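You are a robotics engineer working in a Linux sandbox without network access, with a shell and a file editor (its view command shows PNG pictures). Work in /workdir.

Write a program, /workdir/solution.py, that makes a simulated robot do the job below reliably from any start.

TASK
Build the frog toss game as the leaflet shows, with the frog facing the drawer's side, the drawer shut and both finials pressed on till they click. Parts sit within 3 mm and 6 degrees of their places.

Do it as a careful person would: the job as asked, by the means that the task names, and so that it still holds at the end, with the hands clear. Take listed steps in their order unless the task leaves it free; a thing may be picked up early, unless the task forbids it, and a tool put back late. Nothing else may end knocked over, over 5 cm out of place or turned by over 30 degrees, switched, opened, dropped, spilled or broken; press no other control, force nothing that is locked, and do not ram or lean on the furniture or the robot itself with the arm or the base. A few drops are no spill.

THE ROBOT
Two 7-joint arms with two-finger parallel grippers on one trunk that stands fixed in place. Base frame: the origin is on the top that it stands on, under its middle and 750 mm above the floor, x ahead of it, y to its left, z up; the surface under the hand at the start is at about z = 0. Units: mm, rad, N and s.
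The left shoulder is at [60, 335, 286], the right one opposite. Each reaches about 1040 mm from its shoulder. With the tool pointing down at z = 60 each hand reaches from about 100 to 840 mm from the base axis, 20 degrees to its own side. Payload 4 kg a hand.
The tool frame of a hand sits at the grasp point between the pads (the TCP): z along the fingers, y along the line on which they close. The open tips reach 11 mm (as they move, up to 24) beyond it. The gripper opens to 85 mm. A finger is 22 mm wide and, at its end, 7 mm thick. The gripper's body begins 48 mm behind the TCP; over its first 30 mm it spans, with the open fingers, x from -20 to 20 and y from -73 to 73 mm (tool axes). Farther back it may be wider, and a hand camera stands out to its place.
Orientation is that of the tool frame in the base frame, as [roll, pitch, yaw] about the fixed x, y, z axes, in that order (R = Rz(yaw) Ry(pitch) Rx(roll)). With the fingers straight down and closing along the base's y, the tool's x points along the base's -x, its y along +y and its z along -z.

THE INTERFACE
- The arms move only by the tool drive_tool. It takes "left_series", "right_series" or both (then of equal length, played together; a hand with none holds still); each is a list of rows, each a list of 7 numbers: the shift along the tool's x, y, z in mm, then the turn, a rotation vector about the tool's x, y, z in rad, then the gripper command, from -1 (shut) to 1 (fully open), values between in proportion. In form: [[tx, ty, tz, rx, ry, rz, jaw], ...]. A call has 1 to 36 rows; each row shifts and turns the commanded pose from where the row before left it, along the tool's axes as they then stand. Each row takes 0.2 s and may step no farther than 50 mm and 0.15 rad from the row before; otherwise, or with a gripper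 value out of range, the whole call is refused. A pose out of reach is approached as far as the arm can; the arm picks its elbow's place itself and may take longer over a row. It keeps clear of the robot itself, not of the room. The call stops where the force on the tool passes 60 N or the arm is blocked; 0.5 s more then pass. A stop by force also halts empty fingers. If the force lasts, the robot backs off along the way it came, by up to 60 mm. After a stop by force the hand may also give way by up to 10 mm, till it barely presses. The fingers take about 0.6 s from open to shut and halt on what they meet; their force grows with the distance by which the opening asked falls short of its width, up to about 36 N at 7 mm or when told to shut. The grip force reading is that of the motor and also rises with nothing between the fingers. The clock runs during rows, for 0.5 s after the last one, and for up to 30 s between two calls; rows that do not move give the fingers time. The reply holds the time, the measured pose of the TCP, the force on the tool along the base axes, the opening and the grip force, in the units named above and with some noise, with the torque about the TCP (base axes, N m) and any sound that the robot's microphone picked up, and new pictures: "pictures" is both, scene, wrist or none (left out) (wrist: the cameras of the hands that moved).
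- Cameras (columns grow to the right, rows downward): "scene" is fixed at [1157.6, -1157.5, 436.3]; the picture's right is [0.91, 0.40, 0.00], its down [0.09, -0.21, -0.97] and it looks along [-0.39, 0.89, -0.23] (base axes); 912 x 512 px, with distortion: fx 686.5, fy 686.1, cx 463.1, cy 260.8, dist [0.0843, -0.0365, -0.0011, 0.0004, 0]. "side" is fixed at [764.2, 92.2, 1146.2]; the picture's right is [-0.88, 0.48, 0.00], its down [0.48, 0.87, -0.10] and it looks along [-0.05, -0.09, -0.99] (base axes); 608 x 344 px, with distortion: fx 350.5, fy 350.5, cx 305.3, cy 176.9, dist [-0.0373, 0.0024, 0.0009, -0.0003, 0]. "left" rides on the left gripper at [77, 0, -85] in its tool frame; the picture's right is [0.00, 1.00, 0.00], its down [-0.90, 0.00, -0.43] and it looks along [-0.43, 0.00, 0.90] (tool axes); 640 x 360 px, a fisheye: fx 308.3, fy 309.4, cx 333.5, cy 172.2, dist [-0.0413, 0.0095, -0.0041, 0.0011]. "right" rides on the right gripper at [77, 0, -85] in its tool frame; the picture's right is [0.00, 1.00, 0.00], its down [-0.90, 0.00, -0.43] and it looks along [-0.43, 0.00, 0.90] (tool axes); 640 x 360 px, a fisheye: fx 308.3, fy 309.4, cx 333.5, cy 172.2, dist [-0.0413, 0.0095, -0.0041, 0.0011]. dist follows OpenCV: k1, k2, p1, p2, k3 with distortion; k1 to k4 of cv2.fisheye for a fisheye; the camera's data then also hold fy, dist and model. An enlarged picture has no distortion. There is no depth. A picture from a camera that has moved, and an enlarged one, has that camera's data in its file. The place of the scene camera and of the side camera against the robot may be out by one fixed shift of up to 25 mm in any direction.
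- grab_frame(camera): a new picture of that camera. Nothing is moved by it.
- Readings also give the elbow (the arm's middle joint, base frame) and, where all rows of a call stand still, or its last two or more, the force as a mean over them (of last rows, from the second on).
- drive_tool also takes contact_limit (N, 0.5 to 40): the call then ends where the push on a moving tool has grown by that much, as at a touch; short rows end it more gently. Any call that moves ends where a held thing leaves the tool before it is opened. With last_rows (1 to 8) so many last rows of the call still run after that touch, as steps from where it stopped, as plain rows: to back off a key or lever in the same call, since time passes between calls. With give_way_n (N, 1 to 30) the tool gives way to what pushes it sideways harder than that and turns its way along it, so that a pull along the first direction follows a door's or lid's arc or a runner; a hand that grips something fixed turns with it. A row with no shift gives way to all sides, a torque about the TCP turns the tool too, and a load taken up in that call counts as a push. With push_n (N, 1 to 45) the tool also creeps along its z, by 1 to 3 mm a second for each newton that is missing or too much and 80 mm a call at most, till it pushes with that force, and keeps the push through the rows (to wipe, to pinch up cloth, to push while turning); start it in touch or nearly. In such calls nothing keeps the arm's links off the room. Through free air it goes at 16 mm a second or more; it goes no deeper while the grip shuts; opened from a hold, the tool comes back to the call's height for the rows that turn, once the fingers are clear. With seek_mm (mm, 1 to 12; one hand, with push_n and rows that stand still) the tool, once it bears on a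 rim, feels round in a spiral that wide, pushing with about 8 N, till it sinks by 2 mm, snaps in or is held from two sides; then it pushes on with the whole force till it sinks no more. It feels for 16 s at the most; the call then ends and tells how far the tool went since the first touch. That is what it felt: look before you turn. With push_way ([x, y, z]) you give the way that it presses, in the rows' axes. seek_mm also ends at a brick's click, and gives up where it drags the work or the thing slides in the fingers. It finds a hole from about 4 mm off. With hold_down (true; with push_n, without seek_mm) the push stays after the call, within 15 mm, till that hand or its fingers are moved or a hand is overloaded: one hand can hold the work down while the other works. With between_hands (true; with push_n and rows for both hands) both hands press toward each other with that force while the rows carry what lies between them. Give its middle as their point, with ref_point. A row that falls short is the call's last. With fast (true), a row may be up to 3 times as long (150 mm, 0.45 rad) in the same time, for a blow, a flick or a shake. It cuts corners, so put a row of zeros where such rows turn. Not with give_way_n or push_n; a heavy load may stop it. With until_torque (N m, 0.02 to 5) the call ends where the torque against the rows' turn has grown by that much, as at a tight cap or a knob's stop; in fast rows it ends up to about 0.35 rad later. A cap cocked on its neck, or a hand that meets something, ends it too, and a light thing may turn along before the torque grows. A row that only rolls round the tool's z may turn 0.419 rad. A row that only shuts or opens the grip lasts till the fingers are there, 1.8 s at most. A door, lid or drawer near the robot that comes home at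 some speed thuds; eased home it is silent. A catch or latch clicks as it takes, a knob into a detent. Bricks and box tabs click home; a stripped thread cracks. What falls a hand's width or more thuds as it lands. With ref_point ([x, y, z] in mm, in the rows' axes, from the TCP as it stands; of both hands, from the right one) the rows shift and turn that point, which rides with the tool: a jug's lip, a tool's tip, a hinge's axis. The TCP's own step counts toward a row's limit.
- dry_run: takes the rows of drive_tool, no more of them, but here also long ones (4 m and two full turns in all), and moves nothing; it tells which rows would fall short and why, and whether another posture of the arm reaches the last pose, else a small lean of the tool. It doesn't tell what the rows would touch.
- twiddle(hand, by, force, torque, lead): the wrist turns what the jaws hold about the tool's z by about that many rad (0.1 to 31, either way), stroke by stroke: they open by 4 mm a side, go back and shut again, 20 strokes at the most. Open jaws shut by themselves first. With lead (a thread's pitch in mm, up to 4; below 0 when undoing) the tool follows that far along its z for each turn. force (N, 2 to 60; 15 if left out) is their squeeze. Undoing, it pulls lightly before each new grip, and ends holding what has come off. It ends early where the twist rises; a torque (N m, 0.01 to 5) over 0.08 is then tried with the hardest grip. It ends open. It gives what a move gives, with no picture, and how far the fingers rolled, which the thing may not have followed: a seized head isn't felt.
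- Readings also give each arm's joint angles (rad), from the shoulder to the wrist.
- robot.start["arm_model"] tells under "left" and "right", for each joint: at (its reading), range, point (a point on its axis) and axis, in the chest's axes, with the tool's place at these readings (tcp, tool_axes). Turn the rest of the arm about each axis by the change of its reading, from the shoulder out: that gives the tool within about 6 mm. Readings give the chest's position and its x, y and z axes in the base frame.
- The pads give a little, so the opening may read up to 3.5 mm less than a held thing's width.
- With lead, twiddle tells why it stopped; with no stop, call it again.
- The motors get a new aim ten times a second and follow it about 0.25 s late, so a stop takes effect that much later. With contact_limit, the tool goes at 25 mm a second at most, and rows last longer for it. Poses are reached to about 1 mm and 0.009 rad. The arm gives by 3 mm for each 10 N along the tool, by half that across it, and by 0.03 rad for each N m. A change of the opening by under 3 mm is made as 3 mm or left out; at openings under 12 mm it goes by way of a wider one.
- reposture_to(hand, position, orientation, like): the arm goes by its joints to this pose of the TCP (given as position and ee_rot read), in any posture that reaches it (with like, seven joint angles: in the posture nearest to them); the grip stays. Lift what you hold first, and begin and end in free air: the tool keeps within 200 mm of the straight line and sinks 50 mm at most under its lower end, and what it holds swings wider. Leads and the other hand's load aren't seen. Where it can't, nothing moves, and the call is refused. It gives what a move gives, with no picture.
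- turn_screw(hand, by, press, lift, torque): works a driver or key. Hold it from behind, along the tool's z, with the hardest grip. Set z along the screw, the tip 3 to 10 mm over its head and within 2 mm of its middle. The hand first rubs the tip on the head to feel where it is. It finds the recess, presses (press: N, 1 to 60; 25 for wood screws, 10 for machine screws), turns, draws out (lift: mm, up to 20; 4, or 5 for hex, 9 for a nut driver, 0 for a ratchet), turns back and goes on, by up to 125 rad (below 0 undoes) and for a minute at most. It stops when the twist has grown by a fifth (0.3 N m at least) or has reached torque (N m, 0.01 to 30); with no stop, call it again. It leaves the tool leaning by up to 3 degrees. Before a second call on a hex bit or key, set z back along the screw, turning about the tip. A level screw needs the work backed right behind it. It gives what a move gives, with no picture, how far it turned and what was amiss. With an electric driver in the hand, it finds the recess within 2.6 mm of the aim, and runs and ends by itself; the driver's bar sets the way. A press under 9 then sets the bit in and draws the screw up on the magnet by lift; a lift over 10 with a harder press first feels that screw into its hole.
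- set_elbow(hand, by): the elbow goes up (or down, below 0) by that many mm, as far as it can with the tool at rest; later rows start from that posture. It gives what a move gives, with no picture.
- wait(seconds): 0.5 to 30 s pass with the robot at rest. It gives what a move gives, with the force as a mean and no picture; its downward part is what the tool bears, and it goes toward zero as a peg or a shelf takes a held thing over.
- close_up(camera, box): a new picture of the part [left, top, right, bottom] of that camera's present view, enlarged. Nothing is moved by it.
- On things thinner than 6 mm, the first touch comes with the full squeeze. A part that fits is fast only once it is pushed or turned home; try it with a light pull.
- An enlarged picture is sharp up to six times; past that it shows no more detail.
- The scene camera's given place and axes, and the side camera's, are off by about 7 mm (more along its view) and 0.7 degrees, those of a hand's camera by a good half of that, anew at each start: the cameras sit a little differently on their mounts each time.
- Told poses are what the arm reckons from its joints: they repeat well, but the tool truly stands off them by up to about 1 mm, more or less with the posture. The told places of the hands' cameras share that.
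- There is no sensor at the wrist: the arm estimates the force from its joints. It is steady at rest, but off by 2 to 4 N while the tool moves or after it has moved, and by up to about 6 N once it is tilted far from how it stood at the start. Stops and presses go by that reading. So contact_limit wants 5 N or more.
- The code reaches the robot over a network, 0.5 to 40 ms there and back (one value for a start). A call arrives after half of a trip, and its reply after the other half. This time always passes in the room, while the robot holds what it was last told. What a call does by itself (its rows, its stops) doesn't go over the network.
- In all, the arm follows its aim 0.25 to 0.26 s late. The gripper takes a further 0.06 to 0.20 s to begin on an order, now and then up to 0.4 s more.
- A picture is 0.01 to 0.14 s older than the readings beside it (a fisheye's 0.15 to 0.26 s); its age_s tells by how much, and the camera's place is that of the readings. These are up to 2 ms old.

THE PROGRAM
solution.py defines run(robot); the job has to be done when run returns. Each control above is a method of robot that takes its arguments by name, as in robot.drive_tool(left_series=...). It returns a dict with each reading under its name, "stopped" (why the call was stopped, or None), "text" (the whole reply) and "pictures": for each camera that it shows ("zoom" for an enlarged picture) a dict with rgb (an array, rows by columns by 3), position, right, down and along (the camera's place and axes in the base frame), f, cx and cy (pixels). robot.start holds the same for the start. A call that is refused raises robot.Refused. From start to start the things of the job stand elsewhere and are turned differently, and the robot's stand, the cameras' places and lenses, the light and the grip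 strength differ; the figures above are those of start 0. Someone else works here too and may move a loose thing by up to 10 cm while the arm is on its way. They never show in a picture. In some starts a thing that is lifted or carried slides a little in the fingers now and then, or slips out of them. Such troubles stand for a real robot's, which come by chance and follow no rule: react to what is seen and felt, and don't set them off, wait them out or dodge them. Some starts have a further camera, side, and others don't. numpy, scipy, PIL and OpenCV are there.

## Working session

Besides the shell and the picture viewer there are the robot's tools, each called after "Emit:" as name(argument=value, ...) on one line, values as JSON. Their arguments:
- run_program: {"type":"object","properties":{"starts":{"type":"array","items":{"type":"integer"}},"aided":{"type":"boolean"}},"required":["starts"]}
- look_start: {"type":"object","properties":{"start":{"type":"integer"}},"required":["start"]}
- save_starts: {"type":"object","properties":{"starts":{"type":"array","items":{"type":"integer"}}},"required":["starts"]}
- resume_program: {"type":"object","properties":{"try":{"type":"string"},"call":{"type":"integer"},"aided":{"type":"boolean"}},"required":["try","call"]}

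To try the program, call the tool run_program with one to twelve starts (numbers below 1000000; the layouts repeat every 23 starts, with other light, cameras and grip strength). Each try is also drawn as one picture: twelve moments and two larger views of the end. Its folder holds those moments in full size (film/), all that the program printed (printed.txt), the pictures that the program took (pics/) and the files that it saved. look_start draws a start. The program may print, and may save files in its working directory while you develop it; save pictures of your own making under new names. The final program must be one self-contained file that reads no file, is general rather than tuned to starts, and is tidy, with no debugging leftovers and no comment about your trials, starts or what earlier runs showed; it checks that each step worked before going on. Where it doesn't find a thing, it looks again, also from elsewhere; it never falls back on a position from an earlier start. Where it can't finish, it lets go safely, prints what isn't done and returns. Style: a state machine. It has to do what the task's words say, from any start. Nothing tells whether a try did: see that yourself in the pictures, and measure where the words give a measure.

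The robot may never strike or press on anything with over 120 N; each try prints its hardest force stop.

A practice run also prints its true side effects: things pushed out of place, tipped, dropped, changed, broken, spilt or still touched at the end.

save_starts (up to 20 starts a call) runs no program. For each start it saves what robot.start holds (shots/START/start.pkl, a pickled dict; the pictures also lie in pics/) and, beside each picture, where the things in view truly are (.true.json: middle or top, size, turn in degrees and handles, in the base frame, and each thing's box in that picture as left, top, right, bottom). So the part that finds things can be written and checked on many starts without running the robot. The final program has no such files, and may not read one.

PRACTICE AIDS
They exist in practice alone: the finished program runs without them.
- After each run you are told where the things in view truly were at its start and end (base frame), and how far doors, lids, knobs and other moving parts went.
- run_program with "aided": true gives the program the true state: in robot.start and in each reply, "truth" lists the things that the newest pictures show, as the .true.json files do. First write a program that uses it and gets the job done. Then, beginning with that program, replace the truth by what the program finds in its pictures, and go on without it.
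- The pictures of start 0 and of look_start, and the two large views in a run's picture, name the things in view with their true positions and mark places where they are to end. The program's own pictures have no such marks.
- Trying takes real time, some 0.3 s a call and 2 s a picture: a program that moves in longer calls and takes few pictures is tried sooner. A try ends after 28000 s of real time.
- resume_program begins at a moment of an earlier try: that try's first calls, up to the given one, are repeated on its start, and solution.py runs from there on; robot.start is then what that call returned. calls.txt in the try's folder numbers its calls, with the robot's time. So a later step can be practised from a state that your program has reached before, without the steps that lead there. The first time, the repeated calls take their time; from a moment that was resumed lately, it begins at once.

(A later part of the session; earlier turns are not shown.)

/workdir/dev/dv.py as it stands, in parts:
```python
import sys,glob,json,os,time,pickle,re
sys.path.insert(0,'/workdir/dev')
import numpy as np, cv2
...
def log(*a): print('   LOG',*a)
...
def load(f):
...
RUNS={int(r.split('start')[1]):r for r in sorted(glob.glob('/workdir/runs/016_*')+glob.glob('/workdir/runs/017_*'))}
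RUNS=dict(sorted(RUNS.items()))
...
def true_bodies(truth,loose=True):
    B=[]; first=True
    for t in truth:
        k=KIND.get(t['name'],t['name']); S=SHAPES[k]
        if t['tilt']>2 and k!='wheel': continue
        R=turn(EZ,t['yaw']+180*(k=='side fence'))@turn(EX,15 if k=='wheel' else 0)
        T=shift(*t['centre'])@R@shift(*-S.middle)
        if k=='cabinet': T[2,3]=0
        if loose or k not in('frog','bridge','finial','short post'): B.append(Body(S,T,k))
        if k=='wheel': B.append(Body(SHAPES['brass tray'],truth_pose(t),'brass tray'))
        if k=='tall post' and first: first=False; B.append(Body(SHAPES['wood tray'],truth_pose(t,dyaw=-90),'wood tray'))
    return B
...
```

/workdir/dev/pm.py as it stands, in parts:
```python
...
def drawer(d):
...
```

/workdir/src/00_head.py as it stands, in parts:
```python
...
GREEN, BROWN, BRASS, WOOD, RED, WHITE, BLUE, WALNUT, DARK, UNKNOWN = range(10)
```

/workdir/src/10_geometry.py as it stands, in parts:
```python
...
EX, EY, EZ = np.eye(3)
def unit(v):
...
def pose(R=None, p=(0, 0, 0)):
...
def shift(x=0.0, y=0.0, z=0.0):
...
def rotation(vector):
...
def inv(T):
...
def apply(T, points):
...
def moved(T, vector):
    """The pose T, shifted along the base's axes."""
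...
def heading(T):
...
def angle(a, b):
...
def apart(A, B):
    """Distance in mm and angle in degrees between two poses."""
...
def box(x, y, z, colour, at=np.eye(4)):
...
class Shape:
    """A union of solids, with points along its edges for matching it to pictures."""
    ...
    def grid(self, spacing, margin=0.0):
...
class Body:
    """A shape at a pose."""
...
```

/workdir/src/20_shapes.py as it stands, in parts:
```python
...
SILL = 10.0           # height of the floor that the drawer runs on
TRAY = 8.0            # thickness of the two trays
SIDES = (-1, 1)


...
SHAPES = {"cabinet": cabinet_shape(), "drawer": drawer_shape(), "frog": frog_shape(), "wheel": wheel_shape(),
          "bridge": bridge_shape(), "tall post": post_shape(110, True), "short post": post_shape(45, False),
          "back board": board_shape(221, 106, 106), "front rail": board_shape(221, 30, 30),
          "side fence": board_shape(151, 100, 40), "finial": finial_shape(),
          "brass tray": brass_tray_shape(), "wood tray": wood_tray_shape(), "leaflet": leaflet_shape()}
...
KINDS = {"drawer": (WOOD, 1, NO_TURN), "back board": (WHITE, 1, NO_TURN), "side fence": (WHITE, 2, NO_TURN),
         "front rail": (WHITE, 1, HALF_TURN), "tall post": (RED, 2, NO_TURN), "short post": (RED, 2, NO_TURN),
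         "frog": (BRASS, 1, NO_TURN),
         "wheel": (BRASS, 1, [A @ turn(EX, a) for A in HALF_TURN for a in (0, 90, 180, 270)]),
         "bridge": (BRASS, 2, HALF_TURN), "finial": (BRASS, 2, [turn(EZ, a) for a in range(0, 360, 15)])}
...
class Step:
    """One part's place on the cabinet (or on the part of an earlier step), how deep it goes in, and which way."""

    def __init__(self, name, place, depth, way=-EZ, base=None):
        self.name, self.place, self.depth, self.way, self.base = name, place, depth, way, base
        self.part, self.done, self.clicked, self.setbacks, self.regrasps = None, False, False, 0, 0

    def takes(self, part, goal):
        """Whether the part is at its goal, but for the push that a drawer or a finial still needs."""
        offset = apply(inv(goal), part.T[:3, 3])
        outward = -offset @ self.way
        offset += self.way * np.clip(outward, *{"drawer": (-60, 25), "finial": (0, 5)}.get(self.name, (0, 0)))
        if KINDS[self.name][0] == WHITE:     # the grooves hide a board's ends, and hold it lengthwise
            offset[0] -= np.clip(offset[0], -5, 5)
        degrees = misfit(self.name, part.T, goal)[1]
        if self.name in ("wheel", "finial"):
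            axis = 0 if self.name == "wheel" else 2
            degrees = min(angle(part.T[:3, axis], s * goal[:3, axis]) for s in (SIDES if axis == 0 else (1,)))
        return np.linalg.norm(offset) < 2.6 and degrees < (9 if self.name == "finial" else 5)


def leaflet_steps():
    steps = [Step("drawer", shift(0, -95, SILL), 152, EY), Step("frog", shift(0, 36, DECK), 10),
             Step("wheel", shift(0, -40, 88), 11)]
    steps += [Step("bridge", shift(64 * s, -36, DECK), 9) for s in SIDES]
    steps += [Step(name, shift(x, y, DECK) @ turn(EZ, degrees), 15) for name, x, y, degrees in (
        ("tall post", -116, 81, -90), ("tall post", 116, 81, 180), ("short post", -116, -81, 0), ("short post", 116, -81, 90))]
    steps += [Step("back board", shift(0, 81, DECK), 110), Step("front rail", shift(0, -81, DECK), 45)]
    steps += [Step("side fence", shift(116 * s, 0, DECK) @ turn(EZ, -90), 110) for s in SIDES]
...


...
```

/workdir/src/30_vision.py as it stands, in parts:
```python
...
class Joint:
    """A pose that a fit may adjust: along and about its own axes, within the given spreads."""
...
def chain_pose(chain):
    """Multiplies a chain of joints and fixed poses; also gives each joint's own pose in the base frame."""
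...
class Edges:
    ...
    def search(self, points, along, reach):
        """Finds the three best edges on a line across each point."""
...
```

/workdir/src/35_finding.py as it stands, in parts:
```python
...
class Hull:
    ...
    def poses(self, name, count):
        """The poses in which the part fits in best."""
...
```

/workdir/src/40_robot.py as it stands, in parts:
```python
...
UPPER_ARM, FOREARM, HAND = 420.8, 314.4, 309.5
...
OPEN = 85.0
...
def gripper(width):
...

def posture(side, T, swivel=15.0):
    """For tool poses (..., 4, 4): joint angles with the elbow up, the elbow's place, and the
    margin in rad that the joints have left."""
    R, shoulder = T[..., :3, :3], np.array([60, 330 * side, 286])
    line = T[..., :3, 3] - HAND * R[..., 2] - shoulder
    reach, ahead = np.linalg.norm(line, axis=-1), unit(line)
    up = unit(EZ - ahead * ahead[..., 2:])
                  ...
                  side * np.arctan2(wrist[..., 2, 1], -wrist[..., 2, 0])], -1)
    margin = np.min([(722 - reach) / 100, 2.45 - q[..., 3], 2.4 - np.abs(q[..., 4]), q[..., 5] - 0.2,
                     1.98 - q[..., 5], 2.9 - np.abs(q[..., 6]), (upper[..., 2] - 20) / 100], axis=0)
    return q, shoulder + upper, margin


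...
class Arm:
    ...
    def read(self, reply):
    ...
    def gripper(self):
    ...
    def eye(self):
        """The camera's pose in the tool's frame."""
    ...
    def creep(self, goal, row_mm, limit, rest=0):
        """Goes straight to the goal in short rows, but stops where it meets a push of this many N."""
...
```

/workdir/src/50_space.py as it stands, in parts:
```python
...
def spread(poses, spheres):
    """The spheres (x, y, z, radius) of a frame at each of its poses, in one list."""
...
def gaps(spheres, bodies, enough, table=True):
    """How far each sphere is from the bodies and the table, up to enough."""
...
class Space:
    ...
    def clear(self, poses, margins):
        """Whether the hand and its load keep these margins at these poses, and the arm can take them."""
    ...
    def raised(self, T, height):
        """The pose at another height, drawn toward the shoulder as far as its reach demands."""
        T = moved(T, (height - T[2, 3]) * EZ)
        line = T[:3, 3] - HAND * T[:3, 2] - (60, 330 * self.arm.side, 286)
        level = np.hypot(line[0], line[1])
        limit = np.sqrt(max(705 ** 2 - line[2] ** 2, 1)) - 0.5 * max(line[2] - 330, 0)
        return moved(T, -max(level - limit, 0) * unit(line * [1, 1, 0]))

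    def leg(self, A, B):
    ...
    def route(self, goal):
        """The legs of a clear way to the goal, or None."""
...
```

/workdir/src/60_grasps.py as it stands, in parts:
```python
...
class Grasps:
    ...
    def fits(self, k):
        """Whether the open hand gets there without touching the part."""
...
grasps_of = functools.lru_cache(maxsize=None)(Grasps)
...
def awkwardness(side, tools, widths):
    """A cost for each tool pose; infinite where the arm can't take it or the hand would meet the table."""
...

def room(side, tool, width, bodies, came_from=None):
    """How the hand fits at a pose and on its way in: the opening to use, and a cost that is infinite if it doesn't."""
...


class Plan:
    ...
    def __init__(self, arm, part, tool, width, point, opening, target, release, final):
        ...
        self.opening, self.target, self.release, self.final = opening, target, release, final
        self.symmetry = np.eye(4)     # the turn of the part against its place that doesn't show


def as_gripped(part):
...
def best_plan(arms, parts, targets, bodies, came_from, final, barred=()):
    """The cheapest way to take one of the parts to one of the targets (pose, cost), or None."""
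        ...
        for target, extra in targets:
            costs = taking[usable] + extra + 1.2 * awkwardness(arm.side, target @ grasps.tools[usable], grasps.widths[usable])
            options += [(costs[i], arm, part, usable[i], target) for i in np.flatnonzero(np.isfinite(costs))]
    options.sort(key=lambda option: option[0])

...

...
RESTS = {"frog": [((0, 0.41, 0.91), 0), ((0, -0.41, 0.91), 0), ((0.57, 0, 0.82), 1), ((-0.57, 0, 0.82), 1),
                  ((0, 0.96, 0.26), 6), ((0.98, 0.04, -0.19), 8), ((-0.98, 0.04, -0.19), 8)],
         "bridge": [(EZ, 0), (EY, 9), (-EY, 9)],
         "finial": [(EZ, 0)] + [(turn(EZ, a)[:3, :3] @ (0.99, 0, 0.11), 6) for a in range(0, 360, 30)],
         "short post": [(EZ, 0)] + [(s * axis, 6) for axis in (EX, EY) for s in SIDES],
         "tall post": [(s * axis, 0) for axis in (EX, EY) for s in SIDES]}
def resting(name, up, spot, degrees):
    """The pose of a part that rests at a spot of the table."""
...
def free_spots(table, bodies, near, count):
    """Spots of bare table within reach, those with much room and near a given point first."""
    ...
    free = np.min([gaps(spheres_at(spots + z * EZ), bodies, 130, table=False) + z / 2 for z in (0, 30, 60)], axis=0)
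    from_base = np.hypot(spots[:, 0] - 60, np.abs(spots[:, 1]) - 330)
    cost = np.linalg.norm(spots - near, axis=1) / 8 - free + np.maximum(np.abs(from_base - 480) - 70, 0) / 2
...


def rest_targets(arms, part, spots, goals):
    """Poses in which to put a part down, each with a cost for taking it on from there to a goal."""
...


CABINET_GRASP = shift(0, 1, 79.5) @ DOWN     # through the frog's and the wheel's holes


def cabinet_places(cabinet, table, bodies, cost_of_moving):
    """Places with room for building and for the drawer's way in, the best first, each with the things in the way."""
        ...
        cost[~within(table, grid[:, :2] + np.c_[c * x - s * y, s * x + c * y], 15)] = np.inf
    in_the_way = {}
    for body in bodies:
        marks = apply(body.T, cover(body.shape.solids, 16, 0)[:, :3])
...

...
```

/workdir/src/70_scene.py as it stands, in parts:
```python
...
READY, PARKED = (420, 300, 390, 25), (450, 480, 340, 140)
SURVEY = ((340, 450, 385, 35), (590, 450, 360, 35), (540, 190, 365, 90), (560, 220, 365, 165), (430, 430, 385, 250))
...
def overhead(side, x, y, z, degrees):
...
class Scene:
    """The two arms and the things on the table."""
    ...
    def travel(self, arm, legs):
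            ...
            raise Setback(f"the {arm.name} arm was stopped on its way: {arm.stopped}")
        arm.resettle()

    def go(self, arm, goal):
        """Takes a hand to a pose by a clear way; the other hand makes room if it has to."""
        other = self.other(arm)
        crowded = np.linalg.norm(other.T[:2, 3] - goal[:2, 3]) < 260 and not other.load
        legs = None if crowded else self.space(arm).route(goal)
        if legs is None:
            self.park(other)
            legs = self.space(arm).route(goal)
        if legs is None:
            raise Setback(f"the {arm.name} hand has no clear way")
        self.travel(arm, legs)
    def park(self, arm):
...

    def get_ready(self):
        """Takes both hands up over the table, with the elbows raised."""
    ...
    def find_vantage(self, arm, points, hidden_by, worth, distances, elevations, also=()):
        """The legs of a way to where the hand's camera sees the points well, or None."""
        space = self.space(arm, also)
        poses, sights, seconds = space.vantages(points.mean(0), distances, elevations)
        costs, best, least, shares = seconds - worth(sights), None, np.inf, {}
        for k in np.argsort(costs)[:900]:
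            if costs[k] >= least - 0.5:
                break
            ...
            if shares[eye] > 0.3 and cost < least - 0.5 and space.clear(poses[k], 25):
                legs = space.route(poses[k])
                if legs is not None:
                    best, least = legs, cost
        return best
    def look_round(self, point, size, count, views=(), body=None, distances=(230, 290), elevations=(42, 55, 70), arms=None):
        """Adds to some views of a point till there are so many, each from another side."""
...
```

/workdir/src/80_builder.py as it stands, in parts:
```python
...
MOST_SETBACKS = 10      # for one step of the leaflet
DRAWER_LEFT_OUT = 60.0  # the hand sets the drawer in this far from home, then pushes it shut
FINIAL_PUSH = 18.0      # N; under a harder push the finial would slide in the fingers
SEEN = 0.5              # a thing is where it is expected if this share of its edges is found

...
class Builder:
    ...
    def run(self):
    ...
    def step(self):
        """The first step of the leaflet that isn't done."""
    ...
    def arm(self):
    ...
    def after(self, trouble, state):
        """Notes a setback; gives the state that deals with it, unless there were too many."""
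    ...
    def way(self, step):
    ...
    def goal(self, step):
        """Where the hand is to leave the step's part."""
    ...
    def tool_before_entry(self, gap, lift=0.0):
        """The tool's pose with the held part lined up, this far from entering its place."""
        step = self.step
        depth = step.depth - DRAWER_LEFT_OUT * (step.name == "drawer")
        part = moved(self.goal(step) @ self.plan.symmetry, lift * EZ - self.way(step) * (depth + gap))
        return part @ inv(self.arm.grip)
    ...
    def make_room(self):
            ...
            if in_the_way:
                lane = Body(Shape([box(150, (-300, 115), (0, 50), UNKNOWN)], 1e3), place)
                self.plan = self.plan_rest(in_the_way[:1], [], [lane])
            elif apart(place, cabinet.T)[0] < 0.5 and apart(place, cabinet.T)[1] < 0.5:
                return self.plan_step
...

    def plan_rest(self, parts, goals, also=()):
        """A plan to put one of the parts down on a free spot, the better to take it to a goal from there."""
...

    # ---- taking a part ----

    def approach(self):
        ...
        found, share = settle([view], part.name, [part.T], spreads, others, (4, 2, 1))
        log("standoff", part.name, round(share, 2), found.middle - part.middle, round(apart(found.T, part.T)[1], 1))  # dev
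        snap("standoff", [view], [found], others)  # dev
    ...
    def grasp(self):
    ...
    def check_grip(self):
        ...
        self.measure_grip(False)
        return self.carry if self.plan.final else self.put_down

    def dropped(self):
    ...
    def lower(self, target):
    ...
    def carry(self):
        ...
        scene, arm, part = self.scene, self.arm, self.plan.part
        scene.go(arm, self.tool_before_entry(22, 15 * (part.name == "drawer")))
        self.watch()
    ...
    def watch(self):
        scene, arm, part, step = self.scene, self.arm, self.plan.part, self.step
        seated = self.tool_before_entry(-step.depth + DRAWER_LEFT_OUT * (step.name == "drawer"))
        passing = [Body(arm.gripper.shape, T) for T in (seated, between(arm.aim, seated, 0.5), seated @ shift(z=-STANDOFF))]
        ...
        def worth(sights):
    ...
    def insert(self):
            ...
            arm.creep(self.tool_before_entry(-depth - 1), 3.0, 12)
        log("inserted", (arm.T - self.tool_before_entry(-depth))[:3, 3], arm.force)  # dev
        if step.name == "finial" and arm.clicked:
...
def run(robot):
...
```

```bash
cd /workdir && cat > dev/k2.py <<'E'
from dv import *
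def fk(side,q):
    g=np.array(q)*([-1,1,1,1,1,1,1] if side>0 else [1,1,-1,1,-1,1,-1])
    Rz=lambda a:rotation([0,0,a]); Ry=lambda a:rotation([0,a,0])
    S=np.array([60,330*side,286.]); R=Rz(g[0])@Ry(g[1]); E=S+R[:,2]*UPPER_ARM; R=R@Rz(g[2])@Ry(g[3]); W=E+R[:,2]*FOREARM
    R=R@Rz(g[4])@Ry(g[5])@Rz(g[6]); return S,E,W,pose(R@np.diag([-1,-1,1]),W+R[:,2]*HAND)
if __name__=='__main__':
  D=[]
  for f in glob.glob('/workdir/runs/02[0-9]*/log.txt'):
    if '022_start4' in f: continue
    for l in open(f):
        m=re.search(r'resettle (\w+).*q \[(.*?)\] elbow \[(.*?)\]',l)
        if not m: continue
        side=1 if m[1]=='left' else -1; q=np.array(m[2].split(),float); S,E,W,T=fk(side,q)
        a=unit(W-S); up=unit(EZ-a*a[2]); b=(E-S); sw=np.degrees(np.arctan2(side*np.cross(up,a)@b,up@b))
        q0=posture(side,T,0)[0]
        D.append([side,sw,*q0,*q,*(q-posture(side,T)[0]),*(q-q0)])
  D=np.array(D); D=D[D[:,10]>0]
  for s in (1,-1):
    d=D[D[:,0]==s]; print(s,len(d),np.percentile(d[:,1],[2,10,50,90,98]))
    X=np.c_[np.ones(len(d)),d[:,[2,3,5,6,7,8]]]; c=np.linalg.lstsq(X,d[:,1],rcond=None)[0]; print(c,np.std(d[:,1]-X@c),np.std(d[:,1]))
    print('q-model15',np.percentile(d[:,16:23],[2,50,98],axis=0)); 
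    for lo in np.arange(-2,3.1,0.7):
        k=(d[:,8]>lo)&(d[:,8]<lo+.7)
        if k.any(): print('  q7',round(lo,1),k.sum(),np.percentile(d[k,1],[10,50,90]),end=';')
    print()
E
cd dev && python3 k2.py
```

```text
1 262 [-48.83 -39.01 -22.41  -8.92  -0.67]
[-33.79   9.41 -27.51   3.52  -7.72  11.35   7.5 ] 6.138755324218423 11.861299729038336
q-model15 [[ 0.17 -0.09  0.63  0.   -1.11 -0.07  0.17]
 [ 0.6   0.03  1.07  0.   -0.67  0.04  0.47]
 [ 1.39  0.22  1.91  0.   -0.18  0.36  0.95]]
  q7 -2.0 5 [-56.37 -52.87 -47.24];  q7 -1.3 6 [-42.67 -30.55 -22.31];  q7 -0.6 33 [-47.05 -34.45  -9.73];  q7 0.1 30 [-35.04 -22.75 -13.34];  q7 0.8 157 [-30.82 -22.47 -11.48];  q7 1.5 22 [-16.38 -11.31  -4.81];  q7 2.2 8 [-7.66 -0.85  3.58];  q7 2.9 1 [5.55 5.55 5.55];
-1 172 [-36.83 -23.32  -7.22   3.16  13.89]
[-22.72  11.66  -8.35   2.96 -16.68   7.24   7.88] 8.601811235199394 11.91062119931617
q-model15 [[ 0.01 -0.07  0.02  0.   -1.01 -0.13  0.01]
 [ 0.42 -0.02  0.69  0.   -0.42 -0.01  0.32]
 [ 1.01  0.1   1.33  0.   -0.02  0.22  0.93]]
  q7 -2.0 4 [-37.21 -24.06 -13.15];  q7 -1.3 22 [-24.43 -18.66   4.78];  q7 -0.6 38 [-30.63 -16.18  -0.84];  q7 0.1 45 [-16.25  -6.31   2.61];  q7 0.8 46 [-16.08  -4.07   0.34];  q7 1.5 11 [-8.09 -3.93 14.57];  q7 2.2 5 [ 1.93 11.04 20.19];  q7 2.9 1 [1.55 1.55 1.55];
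```

```bash
cd /workdir && python3 - <<'E'
import re
def sub(f,a,b,n=1):
    s=open(f).read(); assert s.count(a)>=1,(f,a); open(f,'w').write(s.replace(a,b) if n==0 else s.replace(a,b,n))
f='src/40_robot.py'
sub(f,'''def posture(side, T, swivel=15.0):
    """For tool poses (..., 4, 4): joint angles with the elbow up, the elbow's place, and the
    margin in rad that the joints have left."""
    R, shoulder = T[..., :3, :3], np.array([60, 330 * side, 286])
''','''def shoulder_of(side):
    return np.array([60.0, 330.0 * side, 286.0])


def posture(side, T, swivel=-12.0):
    """For tool poses (..., 4, 4): joint angles with the elbow up, the elbow's place, and the
    margin in rad that the joints have left. The upper arm has to lean forward, or the shoulder may turn over."""
    R, shoulder = T[..., :3, :3], shoulder_of(side)
''')
sub(f,'''    margin = np.min([(722 - reach) / 100, 2.45 - q[..., 3], 2.4 - np.abs(q[..., 4]), q[..., 5] - 0.2,
                     1.98 - q[..., 5], 2.9 - np.abs(q[..., 6]), (upper[..., 2] - 20) / 100], axis=0)
''','''    forward = np.arccos(ahead[..., 2]) - np.arccos(foot[..., 0] / UPPER_ARM)
    margin = np.min([(722 - reach) / 100, 2.45 - q[..., 3], 2.4 - np.abs(q[..., 4]), q[..., 5] - 0.2, 1.98 - q[..., 5],
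                     2.9 - np.abs(q[..., 6]), (upper[..., 2] - 20) / 100, forward - 0.13], axis=0)
''')
f='src/50_space.py'
sub(f,'''        """The pose at another height, drawn toward the shoulder as far as its reach demands."""
        T = moved(T, (height - T[2, 3]) * EZ)
        line = T[:3, 3] - HAND * T[:3, 2] - (60, 330 * self.arm.side, 286)
        level = np.hypot(line[0], line[1])
        limit = np.sqrt(max(705 ** 2 - line[2] ** 2, 1)) - 0.5 * max(line[2] - 330, 0)
        return moved(T, -max(level - limit, 0) * unit(line * [1, 1, 0]))
''','''        """The pose at another height, as far nearer to the shoulder or farther from it as the arm needs."""
        T = moved(T, (height - T[2, 3]) * EZ)
        line = T[:3, 3] - HAND * T[:3, 2] - shoulder_of(self.arm.side)
        level = np.hypot(line[0], line[1])
        nearest = 50 + np.sqrt(max(FOREARM ** 2 - (UPPER_ARM - line[2]) ** 2, 0))
        farthest = np.sqrt(max(705 ** 2 - line[2] ** 2, 1)) - 0.5 * max(line[2] - 330, 0)
        return moved(T, (np.clip(level, nearest, farthest) - level) * unit(line * [1, 1, 0]))
''')
E
cat > dev/fake.py <<'E'
"""Runs the state machine with perfect perception and a kinematic arm."""
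import sys; sys.path.insert(0,'/workdir/dev')
import dv; from dv import *
import io,collections
G=dv.__dict__
VERB=os.environ.get('V')
LOG=[]
def _log(*a):
    LOG.append(' '.join(map(str,a)))
    if VERB and a[0] not in ('resettle','grasp','grip','line up','entry','entered','inserted','short','check','standoff','lowered'): print('   ',LOG[-1][:200])
G.update(log=_log,snap=lambda *a:None,checkpoint=lambda *a:None)
class FView:
    def __init__(s,T): s.T=T; s.wobble=Joint(np.eye(4),1,1)
CAM=pose(np.c_[[0,1,0],unit([-0.9,0,-0.43]),unit([-0.43,0,0.9])],(77,0,-85))
class W: pass
class FArm(Arm):
    def __init__(s,robot,name,side):
        s.robot,s.name,s.side=robot,name,side; s.T=s.aim=overhead(side,*SURVEY[-1]); s.opening=s.width=OPEN; s.camera=CAM
        s.mount=Joint(np.eye(4),4,.5); s.load=s.grip=s.held_width=s.stopped=None; s.clicked=False; s.force=np.zeros(3); s.upd()
    def upd(s): s.joints,s.elbow,_=posture(s.side,s.T)
    def follow(s,poses,**o):
        W.rows+=len(poses)+3; b=W.b
        s.width=s.opening if s.opening>0 else (b.plan.width if b.state=='grasp' or s.load else 0)
        P=np.array(poses); sl=posture(s.side,P)[2].min()
        if sl<-0.15: W.notes.append(f'slack {sl:.2f} in {b.state} {b.step and b.step.name}')
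        others=[x for x in b.scene.things if x is not s.load and x is not (b.plan and b.plan.part) and x is not (b.step and b.step.part)]
        sp=spread(P,s.gripper.fine); g=min((gaps(sp,[x],2,table=False).min(),x.name) for x in others); g=min(g,(gaps(sp,[],2).min(),'table'))
        if g[0]<0.5: W.notes.append(f'hand gap {g[0]:.1f} {g[1]} in {b.state} {b.step and b.step.name}')
        s.T=s.aim=poses[-1]; s.upd()
        if s.load: s.load.T=s.T@s.grip
        if s.load and s.load.name=='finial' and b.state=='insert': s.clicked=True
        return True
    def can_follow(s,legs): W.dry+=1; return True
    def press(s,f): pass
    def resettle(s): pass
    def reposture(s): pass
    def zoom(s,*a): return True
    def view(s,p,wobble=None,others=()): W.pics+=1; return FView(s.T@s.camera)
G['Arm']=FArm
G['settle']=lambda views,name,guesses,*a,**k:(Body(SHAPES[name],guesses[0],name),1.0)
def _fit(views,targets,*a,**k):
    for b,ch in targets: b.T=chain_pose(ch)[0]
    return [1.0]*len(targets)
G['fit']=_fit
Scene.view=lambda s,arm,*a,**k: arm.view(None)
def _survey(s):
    if s.table is None:
        B=W.B; s.table,s.cabinet=B[:2]; s.fixtures=[b for b in B if b.name in('brass tray','wood tray')]+[b for b in B if b.name=='leaflet']; s.loose=[b for b in B if b.name in KINDS]
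    else: s.get_ready()
Scene.survey=_survey
Scene.look_again=lambda s,part,g=(): bool(s.look_round(part.middle,100,3,(),part))
Scene.search=lambda s,p:None
class Rob:
    class Refused(Exception): pass
def _log2(*a):
    if a[0]=='STATE':
        W.b.state=a[1]; W.states.append((a[1],a[2],time.time()))
    _log(*a)
G['log']=_log2
def load_world(st):
    L=pickle.load(open(f'/workdir/view/L{st}.pkl','rb'))
    return [Body(SHAPES[n] if n!='table' else Shape([box(h[0],h[1],(-20,0),GREEN)],1e3),T,n) for n,T,h in L]
def simulate(B,tag):
    W.B=B; W.rows=W.dry=W.pics=0; W.notes=[]; W.states=[]; LOG.clear(); t0=time.time()
    b=W.b=Builder(Rob()); c0=B[1].T.copy()
    import contextlib; buf=io.StringIO()
    with contextlib.redirect_stdout(sys.stdout if VERB else buf): b.run()
    slow=[f'{s[0]}/{s[1]} {n[2]-s[2]:.0f}s' for s,n in zip(W.states,W.states[1:]) if n[2]-s[2]>12]
    rest=[s[1] for s in W.states if s[0]=='put_down']; nowatch=sum(l.startswith('watch None') for l in LOG)
    print(f'== {tag}: cab {c0[:2,3].round()},{heading(c0):.0f} -> {B[1].T[:2,3].round()},{heading(B[1].T):.0f} rows {W.rows} dry {W.dry} cpu {time.time()-t0:.0f} rests {rest} nowatch {nowatch}',slow)
    print('     ',' | '.join(f'{k} x{v}' for k,v in collections.Counter(buf.getvalue().strip().split('\n')+W.notes).items())[:600],flush=True)
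if __name__=='__main__':
    for st in sys.argv[1:]: simulate(load_world(st),st)
E
cat > dev/mkL.py <<'E'
"""saves the world after the first survey of runs as view/L{layout}.pkl"""
from dv import *
import dv
class U(pickle.Unpickler):
    def persistent_load(s,p): return None if p[0]=='robot' else SHAPES[p[1]] if p[0]=='shape' else dv.__dict__[p[1]]
def state(f): return U(open(f,'rb')).load()[0]
if __name__=='__main__':
  for st in RUNS:
    f=f'/workdir/view/L{st}.pkl'
    if not os.path.exists(f):
        L=pickle.load(open(f'/workdir/view/w{st}.pkl','rb'))[0]+[(n,T,None) for n,T in pickle.load(open(f'/workdir/view/p{st}.pkl','rb'))]; pickle.dump(L,open(f,'wb'))
  for r in sorted(glob.glob('/workdir/runs/*')):
    fs=sorted(glob.glob(r+'/states/*_choose.pkl')); st=int(r.split('start')[1])%23; f=f'/workdir/view/L{st}.pkl'
    if not fs or (os.path.exists(f) and len(pickle.load(open(f,'rb')))==20): continue
    try: s=state(fs[0]).scene
    except Exception as e: print(r,e); continue
    if s.built: continue
    L=[(b.name,b.T,b.shape.high) for b in [s.table]+s.things]; print(r,len(L)); pickle.dump(L,open(f,'wb'))
E
cd dev && python3 mkL.py; ls ../view/L*; python3 -c "
import pickle,glob
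print([(f[9:-4],len(pickle.load(open(f,'rb')))) for f in glob.glob('../view/L*.pkl')])"; time python3 fake.py 3
```

```text
/workdir/runs/019_start2 20
/workdir/runs/022_start0 20
/workdir/runs/022_start4 16
../view/L0.pkl
../view/L1.pkl
../view/L15.pkl
../view/L17.pkl
../view/L18.pkl
../view/L19.pkl
../view/L2.pkl
../view/L20.pkl
../view/L3.pkl
../view/L4.pkl
../view/L6.pkl
../view/L8.pkl
../view/L9.pkl
[('2', 20), ('6', 20), ('8', 20), ('17', 20), ('18', 20), ('19', 20), ('15', 18), ('9', 20), ('0', 20), ('4', 16), ('3', 20), ('1', 20), ('20', 20)]
== 3: cab [597.  56.],-14 -> [490.  30.],-10 rows 2947 dry 70 cpu 25 rests ['short post'] nowatch 0 []
      The game is built. x1
real	0m25.139s
user	0m24.681s
sys	0m0.448s
```

```bash
cd /workdir && cat > dev/ed.py <<'E'
def sub(f,a,b,n=1):
    f=f if '/' in f else __import__('glob').glob(f'/workdir/src/{f}*')[0]
    s=open(f).read(); assert s.count(a)>=1,(f,a[:80]); assert n==0 or s.count(a)==1,('many',f,a[:80]); open(f,'w').write(s.replace(a,b))
def cut(f,start,end,new):
    """replaces from start up to (not including) end"""
    f=f if '/' in f else __import__('glob').glob(f'/workdir/src/{f}*')[0]
    s=open(f).read(); i=s.index(start); j=s.index(end,i+1) if end else len(s); open(f,'w').write(s[:i]+new+s[j:])
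E
cd dev && python3 - <<'E'
from ed import *
sub('60','''            costs = taking[usable] + extra + 1.2 * awkwardness(arm.side, target @ grasps.tools[usable], grasps.widths[usable])
''','''            costs = taking[usable] + extra + 1.2 * placing_cost(arm.side, target, came_from, grasps, usable)
''')
sub('60','''def room(side, tool''','''def placing_cost(side, target, came_from, grasps, index=slice(None)):
    """The awkwardness of some grasps with the part at a target; the arm has to reach where it comes from as well."""
    costs = awkwardness(side, target @ grasps.tools[index], grasps.widths[index])
    usable = np.flatnonzero(np.isfinite(costs))
    costs[usable[posture(side, moved(target, came_from) @ grasps.tools[index][usable])[2] < 0.03]] = np.inf
    return costs


def room(side, tool''')
cut('60','def rest_targets','CABINET_GRASP =','''def rest_targets(arms, part, spots, goals, bodies, came_from):
    """Poses in which to put a part down, each with a cost for taking it on from there to a goal."""
    grasps, targets = grasps_of(part.name), []
    placing = {arm: np.array([grasps.costs + placing_cost(arm.side, goal, came_from, grasps) for goal in goals]) for arm in arms}

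    @functools.lru_cache(maxsize=None)
    def has_room(arm, k):
        tool = goals[placing[arm][:, k].argmin()] @ grasps.tools[k]
        return grasps.fits(k) and np.isfinite(room(arm.side, tool, grasps.widths[k], bodies, came_from)[1])

    def onward(arm, T):
        usable = np.flatnonzero(np.isfinite(placing[arm].min(0)))
        costs = placing[arm][:, usable].min(0) + awkwardness(arm.side, T @ grasps.tools[usable], grasps.widths[usable])
        return next((costs[i] for i in np.argsort(costs)[:np.isfinite(costs).sum()] if has_room(arm, usable[i])), 25)

    for (up, cost), (k, spot), degrees in itertools.product(RESTS.get(part.name, ()), enumerate(spots), range(0, 360, 45)):
        T = resting(part.name, up, spot, degrees)
        cost += k + min(onward(arm, T) for arm in arms) + 6 * sum(angle(up, before) < 10 for before in part.rests)
        targets += [(T, cost)] + [(moved(T, 4.5 * EZ), cost + 3)] * (part.name == "finial" and up[2] < 0.5)
    return targets


def rest_plan(arms, part, spots, bodies, barred, goals, goal_bodies, came_from):
    """A plan to put a part down, if possible so that it can be taken to one of the goals from there; or None."""
    targets, plans = rest_targets(arms, part, spots, goals, goal_bodies, came_from), []
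    for _ in range(5):
        plan = best_plan(arms, [part], targets, bodies, 30 * EZ, False, barred)
        if not plan:
            break
        if best_plan(arms, [Body(part.shape, plan.target, part.name)], [(goal, 0) for goal in goals], goal_bodies, came_from, True):
            return plan
        plans.append(plan)
        targets = [(T, cost) for T, cost in targets if (apart(T, plan.target) > np.array([20, 50])).any()]
    return plans[0] if plans else None


''')
sub('60','''def cabinet_places(cabinet''','''def in_reach(side, spots):
    """Whether a hand that points down can work at these spots of the table."""
    return np.abs(np.linalg.norm(spots - shoulder_of(side)[:2], axis=-1) - 490) < 185


def cabinet_places(cabinet''')
sub('60','''    in_the_way = {}
''','''    for drawer in (body for body in bodies if body.name == "drawer"):
        sides = [side for side in SIDES if in_reach(side, apply(drawer.T, (0, 28, 0))[:2])] or SIDES
        cost[~np.any([in_reach(side, grid[:, :2] + 240 * np.c_[s, -c]) for side in sides], axis=0)] += 100
    in_the_way = {}
''')
sub('60','''np.hypot(spots[:, 0] - 60, np.abs(spots[:, 1]) - 330)''','''np.linalg.norm(np.abs(spots) - shoulder_of(1) * [1, 1, 0], axis=1)''')

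sub('70','''        other = self.other(arm)
        crowded''','''        self.untwist(arm)
        other = self.other(arm)
        crowded''')
sub('70','''    def get_ready(self):''','''    def untwist(self, arm):
        """An arm whose shoulder has turned over goes up into free air and takes its usual posture."""
        if arm.joints[1] < -0.1:
            self.park(arm)
            if arm.T[2, 3] > PARKED[2] - 10:
                arm.reposture()

    def get_ready(self):''')
sub('70','''        space = self.space(arm, also)
''','''        self.untwist(arm)
        space = self.space(arm, also)
''')
sub('70','''        costs, best, least, shares = seconds - worth(sights), None, np.inf, {}
        for k in np.argsort(costs)[:900]:
            if costs[k] >= least - 0.5:''','''        costs, best, least, shares, failures = seconds - worth(sights), None, np.inf, {}, 0
        for k in np.argsort(costs)[:900]:
            if costs[k] >= least - 0.5 or failures > 8:''')
sub('70','''                legs = space.route(poses[k])
                if legs is not None:''','''                legs = space.route(poses[k])
                failures += legs is None
                if legs is not None:''')

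cut('80','    def plan_rest(','    # ---- taking a part','''    def spots_for(self, part, also=()):
        return free_spots(self.scene.table, [b for b in self.scene.obstacles if b is not part] + list(also), part.middle, 3)

    def plan_clearing(self, part, place):
        """A plan to take a part out of the way of the cabinet and its drawer."""
        lane = Body(Shape([box(150, (-300, 115), (0, 50), UNKNOWN)], 1e3), place)
        upright = [resting(part.name, RESTS[part.name][0][0], (500, 0), degrees) for degrees in (0, 90, 180, 270)]
        return rest_plan(self.scene.arms, part, self.spots_for(part, [lane]), self.scene.obstacles, self.barred, upright, [], 30 * EZ)

    def plan_step(self):
        """Chooses the part, the hand and the grasp. A part that can't go to its place at once is put down another way first."""
        scene, step = self.scene, self.step
        parts = [part for part in scene.loose if part.name == step.name]
        goals = [self.goal(step) @ symmetry for symmetry in KINDS[step.name][2]]
        came_from = -self.way(step) * (step.stroke + HOVER)
        self.plan = best_plan(scene.arms, parts, [(goal, 0) for goal in goals], scene.obstacles, came_from, True, self.barred)
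        if self.plan:
            self.plan.symmetry = inv(self.goal(step)) @ self.plan.target
        for part in parts:
            self.plan = self.plan or rest_plan(scene.arms, part, self.spots_for(part), scene.obstacles, self.barred, goals[::len(goals) // 8 + 1],
                                               [b for b in scene.obstacles if b is not part], came_from)
        return self.approach if self.plan else self.after("no grasp was found", self.survey)

''')
sub('80','''                lane = Body(Shape([box(150, (-300, 115), (0, 50), UNKNOWN)], 1e3), place)
                self.plan = self.plan_rest(in_the_way[:1], [], [lane])
''','''                self.plan = self.plan_clearing(in_the_way[0], place)
''')
sub('80','''DRAWER_LEFT_OUT = 60.0  # the hand sets the drawer in this far from home, then pushes it shut
''','''HOVER = 22.0            # a part is carried to this far in front of its place
''')
sub('20','''SIDES = (-1, 1)
''','''DRAWER_LEFT_OUT = 60.0    # the hand sets the drawer in this far from home, then pushes it shut
SIDES = (-1, 1)
''')
sub('20','''how deep it goes in, and which way."""

    def __init__(self, name, place, depth, way=-EZ, base=None):
        self.name, self.place, self.depth, self.way, self.base = name, place, depth, way, base''','''how far the hand puts it in, and which way."""

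    def __init__(self, name, place, stroke, way=-EZ, base=None):
        self.name, self.place, self.stroke, self.way, self.base = name, place, stroke, way, base''')
sub('20','shift(0, -95, SILL), 152, EY)','shift(0, -95, SILL), 152 - DRAWER_LEFT_OUT, EY)')
sub('80','''        depth = step.depth - DRAWER_LEFT_OUT * (step.name == "drawer")
        part = moved(self.goal(step) @ self.plan.symmetry, lift * EZ - self.way(step) * (depth + gap))''','''        part = moved(self.goal(step) @ self.plan.symmetry, lift * EZ - self.way(step) * (step.stroke + gap))''')
sub('80','self.tool_before_entry(22, 15','self.tool_before_entry(HOVER, 15')
sub('80','self.tool_before_entry(-step.depth + DRAWER_LEFT_OUT * (step.name == "drawer"))','self.tool_before_entry(-step.stroke)')
sub('80','''        depth = step.depth - DRAWER_LEFT_OUT * (step.name == "drawer")
        arm.creep(self.tool_before_entry(2)''','''        depth = step.stroke
        arm.creep(self.tool_before_entry(2)''')
sub('60','''        self.symmetry = np.eye(4)     # the turn of the part against its place that doesn't show
''','''        self.symmetry = np.eye(4)     # the turn of the part against its place that doesn't show
        self.failures = 0
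''')
sub('80','''            arm.resettle()
            if arm.load:
                return self.check_grip
        return self.survey
''','''            arm.resettle()
        if self.plan and self.arm.load:
            self.plan.failures += 1
            return self.check_grip
        return self.survey

    def put_back(self):
        """Puts the held part back where it came from, to take it another way."""
        self.barred.append((self.arm.side, self.origin @ self.plan.tool))
        self.lower(self.origin)
        return self.look_again
''')
sub('80','''        return self.carry if self.plan.final else self.put_down
''','''        return self.put_back if self.plan.failures > 1 else self.carry if self.plan.final else self.put_down
''')
E
grep -n "depth" ../src/80*.py | head -20; for s in 0 1 4 6; do timeout 280 python3 fake.py $s; done & (for s in 8 9 17; do timeout 280 python3 fake.py $s; done); wait
```

```text
335:        depth = step.stroke
338:        if arm.creep(self.tool_before_entry(-min(depth + 1, 10)), 1.5, 12) and depth >= 9:
340:            arm.creep(self.tool_before_entry(-depth - 1), 3.0, 12)
341:        log("inserted", (arm.T - self.tool_before_entry(-depth))[:3, 3], arm.force)  # dev
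347:        if short > {"drawer": 15, "finial": depth - 2}.get(step.name, 2.5):
== 0: cab [557.  53.],105 -> [500.  30.],-10 rows 2850 dry 65 cpu 16 rests [] nowatch 0 []
      The game is built. x1 | hand gap -0.2 tall post in insert finial x1
== 8: cab [606.  -8.],-26 -> [510.  30.],-80 rows 211 dry 25 cpu 40 rests [] nowatch 0 []
      drawer: no grasp was found x11 | Not done: drawer, frog, wheel, bridge, bridge, tall post, tall post, short post, short post, back board, front rail, side fence, side fence, finial, finial x1
== 9: cab [599.  52.],-13 -> [490.  50.],-80 rows 240 dry 25 cpu 31 rests [] nowatch 0 []
      drawer: no grasp was found x11 | Not done: drawer, frog, wheel, bridge, bridge, tall post, tall post, short post, short post, back board, front rail, side fence, side fence, finial, finial x1
== 17: cab [496.  55.],-163 -> [500.  30.],-90 rows 1307 dry 60 cpu 40 rests [] nowatch 0 []
      drawer: the left hand has no clear way x11 | Not done: drawer, frog, wheel, bridge, bridge, tall post, tall post, short post, short post, back board, front rail, side fence, side fence, finial, finial x1
== 1: cab [457. -10.],148 -> [460. -10.],-20 rows 3740 dry 109 cpu 260 rests ['short post', 'short post', 'short post', 'short post', 'short post', 'short post', 'short post', 'short post', 'short post', 'short post', 'short post', 'short post', 'short post', 'short post'] nowatch 0 ['plan_step/short post 18s', 'plan_step/short post 18s', 'plan_step/short post 19s', 'plan_step/short post 18s', 'plan_step/short post 18s', 'plan_step/short post 18s', 'plan_step/short post 17s', 'plan_step/short post 17s', 'plan_step/short post 18s', 'plan_step/short post 18s', 'plan_step/short post 18s', 'plan_step/short post 17s', 'plan_step/short post 17s', 'plan_step/short post 16s']
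      drawer: the right hand has no clear way x1 | short post: the short post is hard to turn over x11 | Not done: short post, back board, front rail, side fence, side fence, finial, finial x1
== 4: cab [552.  59.],177 -> [430.  50.],90 rows 811 dry 25 cpu 4 rests [] nowatch 0 []
      bridge: it wasn't found x3 | Not done: bridge, bridge, tall post, tall post, short post, short post, back board, front rail, side fence, side fence, finial, finial x1
== 6: cab [553.  12.],16 -> [510.   0.],-10 rows 872 dry 41 cpu 20 rests [] nowatch 0 []
      frog: the left hand has no clear way x11 | Not done: frog, wheel, bridge, bridge, tall post, tall post, short post, short post, back board, front rail, side fence, side fence, finial, finial x1
```

```bash
cd /workdir/dev && cat > plot.py <<'E'
from dv import *
def plot(B,hands=(),f='/workdir/view/a.png',s=0.75,ret=False):
    im=np.full((int(900*s),int(1400*s),3),255,np.uint8); uv=lambda p:np.c_[(700-p[:,1])*s,(900-p[:,0])*s].astype(np.int32)
    for b in list(B)+list(hands):
        col=(0,0,255) if any(b is h for h in hands) else (0,140,0) if b.name=='table' else (0,0,0)
        for so in b.shape.solids: cv2.polylines(im,[cv2.convexHull(uv(apply(b.T,so.points)))],True,col,1)
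        if b.name=='cabinet': cv2.line(im,*map(tuple,uv(apply(b.T,[(0,-95,0),(0,-140,0)])).tolist()),(255,0,0),2)
    for y in (330,-330): cv2.circle(im,tuple(uv(np.array([[60,y]]))[0].tolist()),int(50*s),(255,0,0))
    if ret: return im
    cv2.imwrite(f,im)
E
V=1 timeout 100 python3 fake.py 8 | head -14 | cut -c1-170; V=1 timeout 100 python3 fake.py 17 | head -22| cut -c1-170; V=1 timeout 100 python3 fake.py 6 | grep -v STATE | head -12| cut -c1-170
python3 - <<'E'
from fake import *; from plot import plot
cv2.imwrite('/workdir/view/a.png',np.vstack([np.hstack([plot(load_world(s),s=.5,ret=True) for s in r]) for r in ((8,17),(6,1))]))
E
```

```text
    STATE survey drawer
    STATE choose drawer
    STATE make_room drawer
    place [510.  30.   0.] rot [  0.   0. -80.] head -80.00 tilt 0.00 []
    STATE approach drawer
    STATE grasp drawer
    STATE shift_cabinet drawer
    carried [0. 0. 0.] 53 [0. 0. 0.]
    set down [0. 0. 0.] 53 [0. 0. 0.]
    cabinet now [510.  30.   0.] rot [  0.   0. -80.] head -80.00 tilt 0.00 [0. 0.]
    STATE choose drawer
    STATE make_room drawer
    place [510.  30.   0.] rot [  0.   0. -80.] head -80.00 tilt 0.00 []
    STATE plan_step drawer
    STATE survey drawer
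    STATE choose drawer
    STATE make_room drawer
    place [500.  30.   0.] rot [  0.   0. -90.] head -90.00 tilt 0.00 []
    STATE approach drawer
    STATE grasp drawer
    STATE shift_cabinet drawer
    carried [0. 0. 0.] 53 [0. 0. 0.]
    set down [0. 0. 0.] 53 [0. 0. 0.]
    cabinet now [500.  30.   0.] rot [  0.   0. -90.] head -90.00 tilt 0.00 [0. 0.]
    STATE choose drawer
    STATE make_room drawer
    place [500.  30.   0.] rot [  0.   0. -90.] head -90.00 tilt 0.00 []
    STATE plan_step drawer
    plan ('left', 'drawer', array([ 0, 28, 24]), np.int64(70), 85, 79, 'lean', 10, 10) 6.1 72 32
    STATE approach drawer
    STATE grasp drawer
    STATE lift drawer
    STATE check_grip drawer
    STATE carry drawer
drawer: the left hand has no clear way
    SETBACK the left hand has no clear way
    place [510.   0.   0.] rot [  0.   0. -10.] head -10.00 tilt 0.00 []
    carried [0. 0. 0.] 53 [0. 0. 0.]
    set down [0. 0. 0.] 53 [0. 0. 0.]
    cabinet now [510.   0.   0.] rot [  0.   0. -10.] head -10.00 tilt 0.00 [0. 0.]
    place [510.   0.   0.] rot [  0.   0. -10.] head -10.00 tilt 0.00 []
    plan ('right', 'drawer', array([ 0, 28, 24]), np.int64(70), 85, 85, 'lean', 0, 0) 0.26 84 1
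    watch [ 0.74 -0.   -0.67] [-0.98  0.17  0.  ]
    shut [0.52 2.95 0.  ] [0. 0. 0.]
    plan ('left', 'frog', array([  0., -12.,  30.]), np.int64(34), 50, 50, 'lean', 66, 60) 16.07 95 38
frog: the left hand has no clear way
    SETBACK the left hand has no clear way
    plan ('left', 'frog', array([  0., -12.,  30.]), np.int64(34), 50, 50, 'lean', 66, 60) 16.07 95 38
```

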